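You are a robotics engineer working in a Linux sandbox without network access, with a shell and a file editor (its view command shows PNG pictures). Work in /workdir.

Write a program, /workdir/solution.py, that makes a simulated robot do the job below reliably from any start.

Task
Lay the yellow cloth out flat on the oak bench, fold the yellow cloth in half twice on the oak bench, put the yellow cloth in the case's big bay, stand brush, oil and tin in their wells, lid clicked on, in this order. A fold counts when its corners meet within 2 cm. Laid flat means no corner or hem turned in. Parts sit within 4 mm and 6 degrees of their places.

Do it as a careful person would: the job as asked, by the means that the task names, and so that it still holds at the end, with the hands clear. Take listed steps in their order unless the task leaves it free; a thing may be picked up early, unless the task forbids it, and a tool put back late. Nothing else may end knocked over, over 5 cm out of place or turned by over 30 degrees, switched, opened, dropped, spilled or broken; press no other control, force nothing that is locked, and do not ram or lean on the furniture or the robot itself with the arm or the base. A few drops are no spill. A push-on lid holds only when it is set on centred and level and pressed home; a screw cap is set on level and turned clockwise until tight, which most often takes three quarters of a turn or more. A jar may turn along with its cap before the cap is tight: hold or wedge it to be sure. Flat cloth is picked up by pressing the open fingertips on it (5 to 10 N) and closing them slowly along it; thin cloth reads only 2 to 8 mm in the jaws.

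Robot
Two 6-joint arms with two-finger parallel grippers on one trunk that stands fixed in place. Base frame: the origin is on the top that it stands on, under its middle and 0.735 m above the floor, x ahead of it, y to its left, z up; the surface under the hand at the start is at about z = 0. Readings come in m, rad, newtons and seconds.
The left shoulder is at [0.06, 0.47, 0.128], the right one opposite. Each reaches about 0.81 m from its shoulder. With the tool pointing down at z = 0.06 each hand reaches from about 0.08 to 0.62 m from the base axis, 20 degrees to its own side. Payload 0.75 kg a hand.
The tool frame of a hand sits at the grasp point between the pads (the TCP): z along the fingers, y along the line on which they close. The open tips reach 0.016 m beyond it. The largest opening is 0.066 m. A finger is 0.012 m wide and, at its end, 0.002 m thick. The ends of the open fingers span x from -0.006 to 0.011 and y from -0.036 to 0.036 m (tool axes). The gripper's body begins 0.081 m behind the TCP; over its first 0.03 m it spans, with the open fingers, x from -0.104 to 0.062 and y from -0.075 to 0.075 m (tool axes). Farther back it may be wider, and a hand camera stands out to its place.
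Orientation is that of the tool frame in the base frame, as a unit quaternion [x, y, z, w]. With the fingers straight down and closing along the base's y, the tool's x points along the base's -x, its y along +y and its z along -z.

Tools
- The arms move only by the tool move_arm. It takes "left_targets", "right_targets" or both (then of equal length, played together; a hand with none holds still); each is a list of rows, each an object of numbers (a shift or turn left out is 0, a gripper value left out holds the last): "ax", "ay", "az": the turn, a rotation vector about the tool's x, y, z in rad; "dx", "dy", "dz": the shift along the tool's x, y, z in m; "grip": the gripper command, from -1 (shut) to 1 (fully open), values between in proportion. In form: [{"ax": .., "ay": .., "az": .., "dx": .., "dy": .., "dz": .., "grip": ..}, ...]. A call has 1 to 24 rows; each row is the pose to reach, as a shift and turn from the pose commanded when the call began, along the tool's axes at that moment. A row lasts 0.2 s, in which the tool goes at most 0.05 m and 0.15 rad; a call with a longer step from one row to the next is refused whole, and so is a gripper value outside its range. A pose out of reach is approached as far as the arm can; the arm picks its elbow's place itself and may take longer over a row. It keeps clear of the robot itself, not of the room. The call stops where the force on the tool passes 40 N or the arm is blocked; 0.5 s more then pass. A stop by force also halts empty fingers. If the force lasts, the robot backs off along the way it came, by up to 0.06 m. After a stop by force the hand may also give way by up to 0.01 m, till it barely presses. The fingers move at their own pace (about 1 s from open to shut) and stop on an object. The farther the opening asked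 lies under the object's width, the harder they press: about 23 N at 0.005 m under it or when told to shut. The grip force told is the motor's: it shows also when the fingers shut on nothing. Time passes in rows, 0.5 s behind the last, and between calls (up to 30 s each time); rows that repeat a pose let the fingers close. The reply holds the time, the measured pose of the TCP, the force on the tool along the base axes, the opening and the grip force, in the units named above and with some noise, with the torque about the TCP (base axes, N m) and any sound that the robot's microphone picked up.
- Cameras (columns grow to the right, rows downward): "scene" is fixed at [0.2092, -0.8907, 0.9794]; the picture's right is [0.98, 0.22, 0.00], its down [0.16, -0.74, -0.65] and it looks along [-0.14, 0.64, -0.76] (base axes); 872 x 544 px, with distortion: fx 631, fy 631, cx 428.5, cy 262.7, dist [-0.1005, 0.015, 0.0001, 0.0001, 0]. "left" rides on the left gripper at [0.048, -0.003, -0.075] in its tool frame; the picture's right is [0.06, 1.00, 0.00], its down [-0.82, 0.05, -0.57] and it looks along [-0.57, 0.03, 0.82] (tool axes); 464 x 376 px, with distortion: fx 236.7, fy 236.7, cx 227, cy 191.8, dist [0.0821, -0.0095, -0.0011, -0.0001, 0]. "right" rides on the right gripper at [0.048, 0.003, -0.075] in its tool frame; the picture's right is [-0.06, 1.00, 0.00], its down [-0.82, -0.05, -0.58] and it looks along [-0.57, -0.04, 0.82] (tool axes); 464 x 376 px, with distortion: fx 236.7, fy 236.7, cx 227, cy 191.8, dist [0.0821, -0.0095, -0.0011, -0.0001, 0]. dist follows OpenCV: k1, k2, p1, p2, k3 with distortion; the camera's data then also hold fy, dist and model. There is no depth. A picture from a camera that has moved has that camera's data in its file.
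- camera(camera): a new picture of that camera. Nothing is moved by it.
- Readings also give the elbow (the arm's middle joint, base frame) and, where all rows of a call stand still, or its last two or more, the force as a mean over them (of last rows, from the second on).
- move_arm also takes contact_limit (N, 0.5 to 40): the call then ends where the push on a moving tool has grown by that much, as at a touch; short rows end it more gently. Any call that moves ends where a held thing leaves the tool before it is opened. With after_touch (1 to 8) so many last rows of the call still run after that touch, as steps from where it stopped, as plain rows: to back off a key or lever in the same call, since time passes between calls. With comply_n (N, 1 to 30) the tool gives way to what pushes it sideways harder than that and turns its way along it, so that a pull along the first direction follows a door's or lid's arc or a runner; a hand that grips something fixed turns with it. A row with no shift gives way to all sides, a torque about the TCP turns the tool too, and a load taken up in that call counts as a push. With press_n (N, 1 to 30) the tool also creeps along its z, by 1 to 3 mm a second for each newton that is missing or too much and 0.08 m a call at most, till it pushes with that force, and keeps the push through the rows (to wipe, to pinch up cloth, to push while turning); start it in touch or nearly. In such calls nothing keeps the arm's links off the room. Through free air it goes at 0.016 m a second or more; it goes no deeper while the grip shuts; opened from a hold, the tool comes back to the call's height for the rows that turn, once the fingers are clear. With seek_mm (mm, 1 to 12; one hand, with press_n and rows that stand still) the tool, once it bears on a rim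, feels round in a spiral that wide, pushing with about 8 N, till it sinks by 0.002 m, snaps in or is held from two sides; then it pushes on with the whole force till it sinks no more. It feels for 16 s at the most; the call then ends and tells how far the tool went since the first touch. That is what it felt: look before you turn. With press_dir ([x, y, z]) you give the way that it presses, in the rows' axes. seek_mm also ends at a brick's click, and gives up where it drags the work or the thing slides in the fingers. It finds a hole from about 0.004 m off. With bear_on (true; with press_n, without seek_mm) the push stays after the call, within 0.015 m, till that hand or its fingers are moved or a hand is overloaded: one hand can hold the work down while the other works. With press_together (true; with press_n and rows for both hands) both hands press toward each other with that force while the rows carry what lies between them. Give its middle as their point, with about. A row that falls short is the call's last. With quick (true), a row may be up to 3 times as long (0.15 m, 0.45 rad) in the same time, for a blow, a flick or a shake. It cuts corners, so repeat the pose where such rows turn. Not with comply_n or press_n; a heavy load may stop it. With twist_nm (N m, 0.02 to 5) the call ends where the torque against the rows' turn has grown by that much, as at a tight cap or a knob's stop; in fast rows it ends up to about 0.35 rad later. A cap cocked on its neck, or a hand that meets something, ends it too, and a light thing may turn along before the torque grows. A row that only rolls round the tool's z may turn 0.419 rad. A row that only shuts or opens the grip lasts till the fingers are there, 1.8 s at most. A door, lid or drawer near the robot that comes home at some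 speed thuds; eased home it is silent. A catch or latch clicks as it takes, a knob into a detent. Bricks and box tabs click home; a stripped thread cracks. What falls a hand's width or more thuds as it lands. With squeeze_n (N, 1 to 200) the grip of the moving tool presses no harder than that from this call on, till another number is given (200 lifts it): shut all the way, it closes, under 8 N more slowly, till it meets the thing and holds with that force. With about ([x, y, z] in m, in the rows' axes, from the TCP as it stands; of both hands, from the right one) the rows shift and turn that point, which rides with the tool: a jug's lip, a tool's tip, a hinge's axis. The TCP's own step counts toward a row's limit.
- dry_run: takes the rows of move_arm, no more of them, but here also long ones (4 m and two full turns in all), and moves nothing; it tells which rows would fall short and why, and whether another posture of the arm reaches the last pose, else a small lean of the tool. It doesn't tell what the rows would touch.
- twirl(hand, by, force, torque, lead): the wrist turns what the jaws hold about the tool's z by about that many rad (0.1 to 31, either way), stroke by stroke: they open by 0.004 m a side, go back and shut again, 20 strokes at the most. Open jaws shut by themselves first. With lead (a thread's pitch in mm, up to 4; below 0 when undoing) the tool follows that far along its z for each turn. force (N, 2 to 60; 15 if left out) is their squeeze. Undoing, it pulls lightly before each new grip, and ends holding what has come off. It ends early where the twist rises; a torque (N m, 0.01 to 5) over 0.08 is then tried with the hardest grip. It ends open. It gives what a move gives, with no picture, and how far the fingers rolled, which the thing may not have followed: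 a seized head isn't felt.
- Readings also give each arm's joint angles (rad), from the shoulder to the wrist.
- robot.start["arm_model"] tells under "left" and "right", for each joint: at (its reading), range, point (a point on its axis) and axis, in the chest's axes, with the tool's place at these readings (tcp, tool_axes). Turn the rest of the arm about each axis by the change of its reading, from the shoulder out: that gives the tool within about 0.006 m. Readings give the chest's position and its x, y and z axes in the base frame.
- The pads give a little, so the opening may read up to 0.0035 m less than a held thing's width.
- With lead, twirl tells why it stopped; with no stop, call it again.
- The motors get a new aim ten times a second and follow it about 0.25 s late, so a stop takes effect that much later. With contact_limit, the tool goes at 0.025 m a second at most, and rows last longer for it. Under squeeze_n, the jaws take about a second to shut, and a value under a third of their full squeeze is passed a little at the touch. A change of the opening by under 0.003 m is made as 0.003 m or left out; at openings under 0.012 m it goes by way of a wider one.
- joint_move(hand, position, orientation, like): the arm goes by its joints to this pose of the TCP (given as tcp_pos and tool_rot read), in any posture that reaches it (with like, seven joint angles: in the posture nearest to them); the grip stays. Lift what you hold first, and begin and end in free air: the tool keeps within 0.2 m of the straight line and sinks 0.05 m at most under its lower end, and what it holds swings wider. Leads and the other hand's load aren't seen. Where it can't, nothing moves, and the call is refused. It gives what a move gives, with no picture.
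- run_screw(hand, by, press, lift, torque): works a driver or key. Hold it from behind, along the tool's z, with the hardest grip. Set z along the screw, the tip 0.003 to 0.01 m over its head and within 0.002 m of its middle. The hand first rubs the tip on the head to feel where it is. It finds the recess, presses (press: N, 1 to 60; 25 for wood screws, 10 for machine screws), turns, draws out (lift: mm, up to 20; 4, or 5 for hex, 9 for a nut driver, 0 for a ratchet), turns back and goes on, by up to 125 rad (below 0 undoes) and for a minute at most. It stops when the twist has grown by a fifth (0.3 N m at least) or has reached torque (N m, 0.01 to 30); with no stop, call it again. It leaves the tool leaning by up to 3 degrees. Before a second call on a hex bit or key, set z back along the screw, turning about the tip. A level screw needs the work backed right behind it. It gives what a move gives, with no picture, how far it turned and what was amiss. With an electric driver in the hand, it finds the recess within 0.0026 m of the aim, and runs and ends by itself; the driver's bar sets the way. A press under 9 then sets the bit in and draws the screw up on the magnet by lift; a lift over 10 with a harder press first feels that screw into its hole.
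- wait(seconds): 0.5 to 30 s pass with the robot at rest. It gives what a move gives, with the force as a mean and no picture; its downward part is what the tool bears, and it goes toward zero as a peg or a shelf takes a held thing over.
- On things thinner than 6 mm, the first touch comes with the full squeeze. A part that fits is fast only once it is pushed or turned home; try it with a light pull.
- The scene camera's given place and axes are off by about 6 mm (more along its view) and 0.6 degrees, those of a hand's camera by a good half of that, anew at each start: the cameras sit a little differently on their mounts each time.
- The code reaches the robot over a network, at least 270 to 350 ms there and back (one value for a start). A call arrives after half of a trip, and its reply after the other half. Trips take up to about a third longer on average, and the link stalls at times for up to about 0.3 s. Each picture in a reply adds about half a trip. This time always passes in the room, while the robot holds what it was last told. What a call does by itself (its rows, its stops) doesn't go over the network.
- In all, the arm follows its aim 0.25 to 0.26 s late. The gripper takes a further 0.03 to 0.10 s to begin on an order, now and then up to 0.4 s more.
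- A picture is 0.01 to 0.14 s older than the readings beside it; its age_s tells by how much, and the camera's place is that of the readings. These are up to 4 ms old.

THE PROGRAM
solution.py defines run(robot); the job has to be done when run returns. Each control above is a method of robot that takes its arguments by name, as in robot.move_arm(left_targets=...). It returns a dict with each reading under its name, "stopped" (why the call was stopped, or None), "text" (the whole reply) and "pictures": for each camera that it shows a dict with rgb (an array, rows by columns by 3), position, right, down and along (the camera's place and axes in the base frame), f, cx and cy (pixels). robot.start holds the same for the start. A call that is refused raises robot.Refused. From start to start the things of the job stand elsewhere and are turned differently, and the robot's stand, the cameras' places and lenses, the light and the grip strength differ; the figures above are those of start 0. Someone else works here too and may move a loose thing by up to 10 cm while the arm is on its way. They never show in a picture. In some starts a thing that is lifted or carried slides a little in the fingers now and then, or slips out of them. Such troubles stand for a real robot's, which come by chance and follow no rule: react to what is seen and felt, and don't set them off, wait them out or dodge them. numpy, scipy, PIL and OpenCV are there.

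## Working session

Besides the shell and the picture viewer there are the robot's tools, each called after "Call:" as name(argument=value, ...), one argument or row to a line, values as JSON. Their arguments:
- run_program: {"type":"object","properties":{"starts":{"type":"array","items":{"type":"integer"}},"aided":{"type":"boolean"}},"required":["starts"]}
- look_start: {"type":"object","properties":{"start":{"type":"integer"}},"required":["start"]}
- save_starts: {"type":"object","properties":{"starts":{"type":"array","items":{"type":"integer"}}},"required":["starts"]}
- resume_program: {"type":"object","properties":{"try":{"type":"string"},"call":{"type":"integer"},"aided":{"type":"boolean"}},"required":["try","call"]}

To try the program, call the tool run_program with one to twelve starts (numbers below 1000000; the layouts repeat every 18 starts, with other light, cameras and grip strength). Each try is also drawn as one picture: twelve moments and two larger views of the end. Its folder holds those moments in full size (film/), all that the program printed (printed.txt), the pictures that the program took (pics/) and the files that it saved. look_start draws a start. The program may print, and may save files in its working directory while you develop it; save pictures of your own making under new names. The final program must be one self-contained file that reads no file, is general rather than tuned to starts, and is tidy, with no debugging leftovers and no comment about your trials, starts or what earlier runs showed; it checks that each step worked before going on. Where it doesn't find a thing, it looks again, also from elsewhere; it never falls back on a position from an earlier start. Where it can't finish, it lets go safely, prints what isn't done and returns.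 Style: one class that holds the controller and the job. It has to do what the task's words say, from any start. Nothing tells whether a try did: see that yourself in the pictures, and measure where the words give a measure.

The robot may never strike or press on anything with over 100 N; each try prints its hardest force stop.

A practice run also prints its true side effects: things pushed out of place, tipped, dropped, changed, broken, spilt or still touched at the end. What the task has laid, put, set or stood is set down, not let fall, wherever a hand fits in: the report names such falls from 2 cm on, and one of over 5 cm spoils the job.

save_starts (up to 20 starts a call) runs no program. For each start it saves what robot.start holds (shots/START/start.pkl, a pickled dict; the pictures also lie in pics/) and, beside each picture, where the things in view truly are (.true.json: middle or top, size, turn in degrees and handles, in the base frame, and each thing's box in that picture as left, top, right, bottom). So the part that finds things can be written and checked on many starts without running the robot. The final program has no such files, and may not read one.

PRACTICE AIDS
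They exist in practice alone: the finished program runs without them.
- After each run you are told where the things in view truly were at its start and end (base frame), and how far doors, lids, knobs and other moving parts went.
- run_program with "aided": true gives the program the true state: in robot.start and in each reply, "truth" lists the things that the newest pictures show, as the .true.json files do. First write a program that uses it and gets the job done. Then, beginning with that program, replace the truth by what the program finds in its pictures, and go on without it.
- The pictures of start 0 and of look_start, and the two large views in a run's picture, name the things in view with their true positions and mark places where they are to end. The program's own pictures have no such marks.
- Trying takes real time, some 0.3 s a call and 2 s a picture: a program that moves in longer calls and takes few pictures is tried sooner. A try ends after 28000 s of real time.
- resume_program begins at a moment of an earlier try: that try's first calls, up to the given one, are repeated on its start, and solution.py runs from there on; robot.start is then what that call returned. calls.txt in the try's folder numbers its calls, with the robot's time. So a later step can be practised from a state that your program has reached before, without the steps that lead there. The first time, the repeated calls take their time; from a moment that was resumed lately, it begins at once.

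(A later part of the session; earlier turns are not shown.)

```bash
cd /workdir; ls dev dev/parts; wc -l dev/parts/*; cat dev/parts/00_head.py
```

```text
dev:
__pycache__
build.py
cam.py
casefit.py
exp.py
exp2.py
fake.py
hooks.py
job.py
kin.py
lib.py
maps.py
mont.py
parts
show.py
t1.py
t10.py
t11.py
t12.py
t13.py
t2.py
t3.py
t4.py
t5.py
t6.py
t7.py
t8.py
t9.py
zoom.py

dev/parts:
00_head.py
10_motion.py
20_calib.py
30_cloth_see.py
40_cloth_do.py
45_fold.py
90_work.py
  233 dev/parts/00_head.py
  260 dev/parts/10_motion.py
  278 dev/parts/20_calib.py
  108 dev/parts/30_cloth_see.py
  197 dev/parts/40_cloth_do.py
   56 dev/parts/45_fold.py
    3 dev/parts/90_work.py
 1135 total
"""Lay out and fold the cloth, then pack cloth, brush, oil and tin into the care case.

The joint readings are off by some degrees, so the program first calibrates both arms and all
cameras on the case. From then on every pose is the true pose of the middle between the fingertips.
"""
from itertools import combinations, product
from types import SimpleNamespace

import cv2
import numpy as np
from scipy.ndimage import gaussian_filter1d, map_coordinates, minimum_filter1d
from scipy.optimize import least_squares
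from scipy.spatial.transform import Rotation

HANDS = ("left", "right")
UP = np.array([0.0, 0.0, 1.0])

# The robot.
TIP = np.array([0.003, 0.0, 0.016])  # middle between the fingertips, tool frame
OPEN = 0.066
FINGERS_DOWN = np.diag([-1.0, 1.0, -1.0])
VIEW_ANGLE = 0.38  # between the fingers' direction and the camera's best line of sight
ELBOW_LIMIT = 0.555  # the bench stands in a corner: an elbow's y stays under this
# Balls (x, y, z, radius; from the fingertips, tool axes) that enclose a gripper.
GRIPPER = np.array([[0, 0, -0.014, 0.018], [0.047, 0, -0.098, 0.018], [-0.085, 0, -0.125, 0.034], [-0.04, 0, -0.135, 0.025],
                    [0, 0, -0.16, 0.04], [0, 0, -0.215, 0.045]]
                   + [[0, side * y, z, radius] for side in (1, -1) for y, z, radius in
                      ((0.022, -0.04, 0.026), (0.03, -0.075, 0.027), (0.052, -0.108, 0.028), (0.018, -0.112, 0.033))])
MAST_RADIUS = 0.05  # the trunk's mast stands on the origin
BACK_WALL = 0.61
# Spread of an arm's errors: joint offsets, base shift, turn and shift of the camera on its mount.
ARM_SPREAD = np.r_[np.radians([2, 1, 1, 3, 2, 2]), [0.005] * 3, [0.007] * 3, [0.004] * 3]
SCENE_SPREAD = np.r_[[0.012] * 3, [0.008] * 3]

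# The case in its own frame: x points from the wells to the big bay.
CASE_HALF = (0.158, 0.114)
CASE_WALL, CASE_RIM, CASE_FLOOR, CASE_BLOCK = 0.004, 0.031, 0.004, 0.020
BAY_MIDDLE = np.array([0.047, 0.0, CASE_FLOOR])
WELLS = {"brush": (-0.1115, -0.068, 0.022), "oil": (-0.1115, -0.005, 0.016), "tin": (-0.1115, 0.065, 0.027)}

# The cloth.
CLOTH_SIDE = 0.30
LAYER = 0.002  # thickness of the cloth
CLOTH_SPOT = np.array([0.29, 0.045])  # the middle of the bench, where both hands reach
MAP_RANGE = ((-0.1, 0.63), (-0.42, 0.48))  # of the bench, mapped at 1 mm


class Unfinished(Exception):
    """A step could not be done."""


def turn(vector):
    """Rotation matrix of a rotation vector."""
    return cv2.Rodrigues(np.asarray(vector, float))[0]


def turn_of(matrix):
    """Rotation vector of a rotation matrix."""
    return Rotation.from_matrix(matrix).as_rotvec()


def about_y(angle):
    c, s = np.cos(angle), np.sin(angle)
    return np.array([[c, 0, s], [0, 1, 0], [-s, 0, c]])


def about_z(angle):
    c, s = np.cos(angle), np.sin(angle)
    return np.array([[c, -s, 0], [s, c, 0], [0, 0, 1]])


def unit(vector):
    vector = np.asarray(vector, float)
    return vector / (np.linalg.norm(vector, axis=-1, keepdims=True) + 1e-12)


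def norm(vector):
    return np.linalg.norm(vector, axis=-1)


def heading(vector):
    return float(np.arctan2(vector[1], vector[0]))


def along(angle):
    return np.array([np.cos(angle), np.sin(angle)])


def wrap(angle):
    return (angle + np.pi) % (2 * np.pi) - np.pi


def at(xy, z):
    return np.array([xy[0], xy[1], z], float)


def hand_down(yaw, lean=(0.0, 0.0)):
    """Fingers down and closing across `yaw`, which the camera faces; `lean` tips them that way (rad)."""
    return turn([lean[1], -lean[0], 0.0]) @ about_z(yaw) @ FINGERS_DOWN


def hand_viewing(tip, target, yaw):
    """A hand at `tip` whose camera has `target` in the clear part of its picture, short of the fingers."""
    way = np.asarray(target) - tip
    aside = VIEW_ANGLE - np.arctan2(0.048, norm(way) + 0.091)
    return hand_down(yaw, unit(way[:2]) * np.arctan2(norm(way[:2]), -way[2])) @ about_y(aside)


def project(view, points):
    """Pixels at which a view shows points of the base frame."""
    local = (np.asarray(points, float) - view.pos) @ view.rot
    depth = np.maximum(local[..., 2], 1e-3)
    x, y = local[..., 0] / depth, local[..., 1] / depth
    r2 = np.minimum(x * x + y * y, 3.0)
    k1, k2, p1, p2, k3 = view.dist
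    radial = 1 + r2 * (k1 + r2 * (k2 + r2 * k3))
    u = x * radial + 2 * p1 * x * y + p2 * (r2 + 2 * x * x)
    v = y * radial + 2 * p2 * x * y + p1 * (r2 + 2 * y * y)
    return np.stack([view.lens[0, 0] * u + view.lens[0, 2], view.lens[1, 1] * v + view.lens[1, 2]], -1)


def on_plane(view, pixels, z):
    """Points at height z that a view shows at these pixels."""
    flat = cv2.undistortPoints(np.asarray(pixels, float).reshape(-1, 1, 2), view.lens, view.dist).reshape(-1, 2)
    rays = np.c_[flat, np.ones(len(flat))] @ view.rot.T
    return view.pos + rays * ((z - view.pos[2]) / np.minimum(rays[:, 2], -1e-3))[:, None]


def sample(image, pixels, outside=0.0):
    return map_coordinates(image, [pixels[..., 1], pixels[..., 0]], order=1, cval=outside, output=np.float32)


def in_picture(view, pixels, margin=3):
    height, width = view.rgb.shape[:2]
    return ((pixels > margin) & (pixels < [width - 1 - margin, height - 1 - margin])).all(-1)


def grid(x_range, y_range, step, z):
    """Points of a level plane as an array [ix, iy, 3]."""
    x, y = np.meshgrid(np.arange(*x_range, step), np.arange(*y_range, step), indexing="ij")
    return np.stack([x, y, np.full_like(x, z)], -1)


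def disc(radius):
    return cv2.getStructuringElement(cv2.MORPH_ELLIPSE, (2 * radius + 1, 2 * radius + 1))


def edge_line(start, end, outward, count):
    """Points along a straight edge, its direction there, and the way to its outer side."""
    points = np.linspace(start, end, count)
    return np.stack([points, np.tile(unit(np.subtract(end, start)), (count, 1)), np.tile(outward, (count, 1))])


def edge_ring(middle, radius, count):
    """The same for a level circle."""
    angles = np.linspace(0, 2 * np.pi, count, endpoint=False)
    outward = np.c_[np.cos(angles), np.sin(angles), np.zeros(count)]
    return np.stack([middle + radius * outward, np.cross(UP, outward), outward])


def find_edges(view, edges, image, reach, least, gate=None):
    """Where `image` rises most toward the outer side of each model edge point, within `reach` pixels.

    Returns which points were found, their pixels and the edge normals in the picture.
    """
    points, tangents, outward = edges
    pixels = project(view, points)
    ways = unit(project(view, points + 1e-3 * tangents) - pixels)
    normals = np.c_[-ways[:, 1], ways[:, 0]]
    normals *= np.sign(((project(view, points + 1e-3 * outward) - pixels) * normals).sum(1))[:, None]
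    steps = np.arange(-reach, reach + 0.1, 0.5)
    across = normals[:, None]
    spots = pixels[:, None] + across * steps[:, None]
    rise = (sample(image, spots + across) - sample(image, spots - across)) * in_picture(view, spots)
    if gate is not None:
        rise *= gate(spots, across)
    rows, best = np.arange(len(points)), rise.argmax(1)
    inner = np.clip(best, 1, len(steps) - 2)
    before, peak, after = (rise[rows, inner + k] for k in (-1, 0, 1))
    shift = steps[inner] + 0.5 * np.clip(0.5 * (before - after) / np.minimum(before - 2 * peak + after, -1e-6), -1, 1)
    found = (best == inner) & (peak > least) & (before > 0) & (after > 0) & ((points - view.pos) @ view.rot[:, 2] > 0.02)
    return found, pixels + normals * shift[:, None], normals


def balls(tip, rotation):
    return tip + GRIPPER[:, :3] @ rotation.T


def hands_gap(one, another):
    """Clear distance between two grippers at these poses."""
    return (norm(balls(*one)[:, None] - balls(*another)) - GRIPPER[:, 3] - GRIPPER[:, 3:]).min()


def room_gap(tip, rotation):
    """Clear distance of a gripper from the mast and from the wall behind the bench."""
    middles = balls(tip, rotation)
    return (np.minimum(norm(middles[:, :2]) - MAST_RADIUS, BACK_WALL - middles[:, 0]) - GRIPPER[:, 3]).min()


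def finger_points(tip, rotation, opening):
    """Points on the outer sides of the fingers."""
    outline = np.array([[x, side * (opening / 2 + y), z] for side in (1, -1) for x in (-0.006, 0.006)
                        for y, z in ((0.002, 0.0), (0.014, -0.011), (0.026, -0.021), (0.036, -0.03), (0.045, -0.038))])
    return tip + outline @ rotation.T


def other(hand):
    return HANDS[hand == "left"]


def map_points(cells):
    """Base-frame x, y of (row, column) cells of the bench's map."""
    return np.asarray(cells) * 0.001 + [MAP_RANGE[0][0], MAP_RANGE[1][0]]


def resample(outline, step=0.001):
    """A closed outline with evenly spaced points."""
    closed = np.vstack([outline, outline[:1]])
    run = np.r_[0, np.cumsum(norm(np.diff(closed, axis=0)))]
    even = np.arange(0, run[-1], step)
    return np.c_[np.interp(even, run, closed[:, 0]), np.interp(even, run, closed[:, 1])]


def tip_angles(outline, reach):
    """Inner angle at each point of an anticlockwise outline, between the points `reach` steps before and after."""
    ahead, behind = np.roll(outline, -reach, 0) - outline, np.roll(outline, reach, 0) - outline
    return np.arctan2(cross(ahead, behind), (ahead * behind).sum(1)) % (2 * np.pi)


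def cross(a, b):
    return a[..., 0] * b[..., 1] - a[..., 1] * b[..., 0]
```

```bash
cd /workdir; cat dev/parts/10_motion.py
```

```text
class Job:
    """The controller and the job."""

    def __init__(self, robot):
        self.robot = robot
        self.reading = robot.start
        self.arms = {hand: self.describe_arm(hand) for hand in HANDS}
        self.errors = {"left": np.zeros(15), "right": np.zeros(15), "scene": np.zeros(6)}
        self.sightings = []
        self.wood = {}
        self.case = None
        self.places = {}
        self.done = []
        self.released = []

    # ------------------------------------------------------------------ kinematics

    def describe_arm(self, hand):
        """Link sizes, joint ranges, camera mount and command state of one arm."""
        model = self.robot.start["arm_model"][hand]
        points = np.array(model["point"])
        sense = np.sign(model["axis"][0][2])
        upper = points[3] - points[1]
        crank = np.arcsin(upper[:2] @ along(sense * model["at"][0]) / norm(upper)) - model["at"][1]
        zero = np.array([0, crank, -crank, 0, 0, 0])
        position, rotation = self.read_tool(hand)
        picture = self.robot.start["pictures"][hand]
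        camera_axes = np.column_stack([picture["right"], picture["down"], picture["along"]])
        return SimpleNamespace(
            shoulder=points[1] + self.robot.start["chest position"],
            links=(norm(upper), norm(points[5] - points[3]), norm(model["tcp"] - points[5])),
            signs=np.array([sense, 1, 1, sense, 1, sense]),
            zero=zero,
            limits=np.array(model["range"])[[0, 1, 3, 4, 5, 6]] + zero[:, None],
            mount=(rotation.T @ (picture["position"] - position), turn(turn_of(rotation.T @ camera_axes))),
            command=(position, rotation),
            drift=np.zeros(6),
            goal=None,
        )

    def read_tool(self, hand):
        rotation = Rotation.from_quat(self.reading[f"{hand}_tool_rot"]).as_matrix()
        return np.array(self.reading[f"{hand}_tcp_pos"]), rotation

    def forward(self, hand, angles):
        """TCP pose at these joint angles."""
        arm = self.arms[hand]
        waist = about_z(angles[0])
        upper, fore = waist @ about_y(angles[1]), waist @ about_y(angles[1] + angles[2])
        tool = fore @ about_z(angles[3]) @ about_y(angles[4]) @ about_z(angles[5])
        return arm.shoulder + np.column_stack([upper[:, 2], fore[:, 2], tool[:, 2]]) @ arm.links, tool

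    def inverse(self, hand, position, rotation):
        """Joint angles for a TCP pose, elbow up and wrist unflipped."""
        arm = self.arms[hand]
        upper, fore, tool = arm.links
        wrist = position - tool * rotation[:, 2] - arm.shoulder
        waist = heading(wrist)
        elbow = np.arccos(np.clip((wrist @ wrist - upper**2 - fore**2) / (2 * upper * fore), -1, 1))
        lift = np.arctan2(norm(wrist[:2]), wrist[2]) - np.arctan2(fore * np.sin(elbow), upper + fore * np.cos(elbow))
        rest = (about_z(waist) @ about_y(lift + elbow)).T @ rotation
        return np.array([waist, lift, elbow, np.arctan2(rest[1, 2], rest[0, 2]),
                         np.arccos(np.clip(rest[2, 2], -1, 1)), np.arctan2(rest[2, 1], -rest[2, 0])])

    def true_tool(self, hand, angles, errors):
        position, rotation = self.forward(hand, angles + errors[:6])
        return position + errors[6:9], rotation

    def pose(self, hand):
        """True pose of the fingertips."""
        position, rotation = self.true_tool(hand, self.inverse(hand, *self.read_tool(hand)), self.errors[hand])
        return position + rotation @ TIP, rotation

    def angles_for(self, hand, tip, rotation):
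        """Joint readings at which the fingertips truly have this pose."""
        errors = self.errors[hand]
        return self.inverse(hand, tip - rotation @ TIP - errors[6:9], rotation) - errors[:6]

    def slack(self, hand, tip, rotation):
        """How far (rad) this pose keeps the joints from their ends, the arm from a stretch, the elbow from the room."""
        arm = self.arms[hand]
        angles = self.angles_for(hand, tip, rotation)
        elbow = arm.shoulder[1] + arm.links[0] * np.sin(angles[0]) * np.sin(angles[1])
        return min((angles - arm.limits[:, 0]).min(), (arm.limits[:, 1] - angles).min(),
                   angles[2] - 0.3, angles[4] - 0.2, 1.7 - abs(angles[3]), (ELBOW_LIMIT - elbow) / arm.links[0] + 0.05)

    def upright(self, hand, tip, yaw, lean=(0.0, 0.0)):
        """Fingers as nearly as asked as the arm can hold them there: they lean further to or from its shoulder."""
        outward = unit(np.asarray(tip)[:2] - self.arms[hand].shoulder[:2])
        choices = [hand_down(yaw, lean + more * side * outward) for more in np.arange(0, 1.0, 0.05) for side in (1, -1)]
        slacks = [self.slack(hand, tip, rotation) for rotation in choices]
        return choices[next((k for k, slack in enumerate(slacks) if slack > 0.1), np.argmax(slacks))]

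    def opening(self, hand):
        return self.reading[f"{hand}_opening"]

    # ------------------------------------------------------------------ motion

    def call(self, control, **arguments):
        reply = getattr(self.robot, control)(**arguments)
        if "left_tcp_pos" in reply:
            self.reading = reply
        return reply

    def between(self, hand, start, end, count):
        """`count` poses on the straight way from one pose to another; big turns follow the joints."""
        first, last = self.angles_for(hand, *start), self.angles_for(hand, *end)
        change = turn_of(start[1].T @ end[1])
        poses = []
        for share in np.arange(1, count + 1) / count:
            if abs(last[5] - first[5]) > 2.0 or norm(change) > 2.0:
                rotation = self.true_tool(hand, first + share * (last - first), self.errors[hand])[1]
            else:
                rotation = start[1] @ turn(share * change)
            poses.append((start[0] + share * (end[0] - start[0]), rotation))
        return poses

    def rows_needed(self, hand, start, end, step):
        rotations = [start[1]] + [rotation for _, rotation in self.between(hand, start, end, 6)]
        sweep = 6 * max(norm(turn_of(a.T @ b)) for a, b in zip(rotations, rotations[1:]))
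        return max(1, int(np.ceil(max(norm(end[0] - start[0]) / step, sweep / 0.125))))

    def command_for(self, hand, angles, before):
        """Pose to command so that the soft joints, coming from `before`, end at `angles`."""
        arm = self.arms[hand]
        arm.drift = np.clip(arm.drift + (angles - before) / 0.004, -1, 1)
        out = np.sin(angles[1])
        sag = np.array([0, 0.013 + 0.014 * out, 0.007, 0, 0, 0])
        friction = np.array([0.002, 0.011 + 0.007 * out, 0.005, 0.001, 0.002, 0.002])
        return self.forward(hand, angles - sag + friction * arm.drift)

    def move(self, ways, step=0.04, free=True, **options):
        """Take the hands together through waypoints: {hand: [(tip, rotation[, opening]), ...]}.

        `free` says that nothing holds the hands back, so what they end off by is fed into the next move.
        Returns why the move stopped early, or None.
        """
        poses = {hand: [self.pose(hand)] for hand in ways}
        openings = {hand: [] for hand in ways}
        for points in zip(*ways.values()):
            ends = {hand: (np.asarray(point[0], float), point[1]) for hand, point in zip(ways, points)}
            count = max(self.rows_needed(hand, poses[hand][-1], ends[hand], step) for hand in ways)
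            for hand, point in zip(ways, points):
                poses[hand] += self.between(hand, poses[hand][-1], ends[hand], count)
                openings[hand] += [point[2] if len(point) > 2 else None] * count
        commands = {}
        for hand in ways:
            angles = [self.angles_for(hand, *pose) for pose in poses[hand]]
            commands[hand] = [(*self.command_for(hand, now, before), opening)
                              for before, now, opening in zip(angles, angles[1:], openings[hand])]
            self.arms[hand].goal = poses[hand][-1]
        stopped = self.send(commands, **options)
        if free and not stopped:
            for hand in ways:
                arm = self.arms[hand]
                off = self.pose(hand)[0] - arm.goal[0]
                if norm(off) < 0.03:
                    arm.command = (arm.command[0] + 0.7 * off, arm.command[1])
        return stopped

    def send(self, commands, **options):
        """Play commanded TCP poses {hand: [(position, rotation, opening), ...]} as rows of move_arm."""
        rows = {hand: [] for hand in commands}
        last = {hand: self.arms[hand].command for hand in commands}
        for targets in zip(*commands.values()):
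            changes = {hand: (target[0] - last[hand][0], turn_of(last[hand][1].T @ target[1]))
                       for hand, target in zip(commands, targets)}
            count = max(int(max(norm(shift) / 0.048, norm(spin) / 0.145)) + 1 for shift, spin in changes.values())
            for hand, target in zip(commands, targets):
                shift, spin = changes[hand]
                rows[hand] += [(last[hand][0] + shift * k / count, last[hand][1] @ turn(spin * k / count), target[2])
                               for k in range(1, count + 1)]
                last[hand] = target[:2]
        total = len(next(iter(rows.values())))
        size = int(np.ceil(total / np.ceil(total / 22)))
        for first in range(0, total, size):
            part = {hand: rows[hand][first:first + size] for hand in rows}
            reply = self.call("move_arm", **options,
                              **{f"{hand}_targets": [self.row(hand, *row) for row in part[hand]] for hand in part})
            for hand in part:
                self.track_command(hand, part[hand], reply)
            if reply["stopped"] or "hand out of reach" in reply["text"]:
                return reply["stopped"] or "out of reach"
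        return None

    def row(self, hand, position, rotation, opening):
        origin, axes = self.arms[hand].command
        values = np.r_[axes.T @ (position - origin), turn_of(axes.T @ rotation)]
        row = dict(zip(("dx", "dy", "dz", "ax", "ay", "az"), values.tolist()))
        if opening is not None:
            row["grip"] = float(np.clip(2 * opening / OPEN - 1, -1, 1))
        return row

    def track_command(self, hand, rows, reply):
        """Keep track of the commanded pose, which the readings do not tell."""
        arm = self.arms[hand]
        if f"{hand} hand out of reach" in reply["text"]:
            arm.command = self.read_tool(hand)
        elif reply["stopped"]:
            position, rotation = self.read_tool(hand)
            corners = [arm.command] + [row[:2] for row in rows]
            passed = [(a[0] + share * (b[0] - a[0]), a[1] @ turn(share * turn_of(a[1].T @ b[1])))
                      for a, b in zip(corners, corners[1:]) for share in np.linspace(0, 1, 9)]
            nearest = min(passed, key=lambda pose: norm(pose[0] - position) + 0.1 * norm(turn_of(pose[1].T @ rotation)))
            arm.command = nearest if norm(nearest[0] - position) < 0.02 else (position, rotation)
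        else:
            arm.command = rows[-1][:2]

    def go(self, hand, *points, **options):
        """One hand through waypoints."""
        return self.move({hand: list(points)}, **options)

    def route(self, hand, tip, rotation, height):
        """Waypoints to a pose: up to `height`, round the shoulder, and down."""
        start, start_rotation = self.pose(hand)
        shoulder = self.arms[hand].shoulder[:2]
        ways = [start[:2] - shoulder, np.asarray(tip)[:2] - shoulder]
        first, last = (np.array([norm(way), heading(way), max(z, height)]) for way, z in zip(ways, (start[2], tip[2])))
        count = max(1, int(np.ceil(max(norm(ways[1] - ways[0]) / 0.12, abs(last[1] - first[1]) / 0.35))))
        rotations = [start_rotation] + [r for _, r in self.between(hand, (start, start_rotation), (tip, rotation), count)]
        points = []
        for (radius, angle, z), turned in zip(np.linspace(first, last, count + 1), rotations):
            point = at(shoulder + radius * along(angle), z)
            outward = along(angle)
            choices = [turn([side * lean * outward[1], -side * lean * outward[0], 0.0]) @ turned
                       for lean in np.arange(0, 0.8, 0.05) for side in (1, -1)]
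            points.append((point, next((r for r in choices if self.slack(hand, point, r) > 0.05), turned)))
        return points[int(start[2] > height - 0.005):len(points) - int(tip[2] > height - 0.005)] + [(tip, rotation)]

    def travel(self, hand, tip, rotation, opening=None, height=0.14, **options):
        """One hand to a pose, over whatever stands on the bench."""
        return self.go(hand, *[(*point, opening) for point in self.route(hand, np.asarray(tip, float), rotation, height)],
                       **options)

    def settle(self, *hands, within=0.001, tries=3):
        """Trim the hands onto their goals."""
        for _ in range(tries):
            off = [hand for hand in hands if norm(self.pose(hand)[0] - self.arms[hand].goal[0]) > within]
            if not off:
                return
            self.move({hand: [self.arms[hand].goal] for hand in off})

    def set_jaws(self, hands, openings, **options):
        """Run the jaws through these openings while the hands keep their commanded poses."""
        return self.send({hand: [(*self.arms[hand].command, opening) for opening in openings] for hand in hands},
                         **options)

    def sync(self, hand):
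        """Make the commanded pose known by a joint move to where the hand is."""
        arm = self.arms[hand]
        position, rotation = self.read_tool(hand)
        joints = np.insert((self.inverse(hand, position, rotation) - arm.zero) * arm.signs, 2, 0.0)
        try:
            self.call("joint_move", hand=hand, position=position.tolist(),
                      orientation=Rotation.from_matrix(rotation).as_quat().tolist(), like=joints.tolist())
        except self.robot.Refused:
            pass
        arm.command = (position, rotation)
        arm.goal = self.pose(hand)
```

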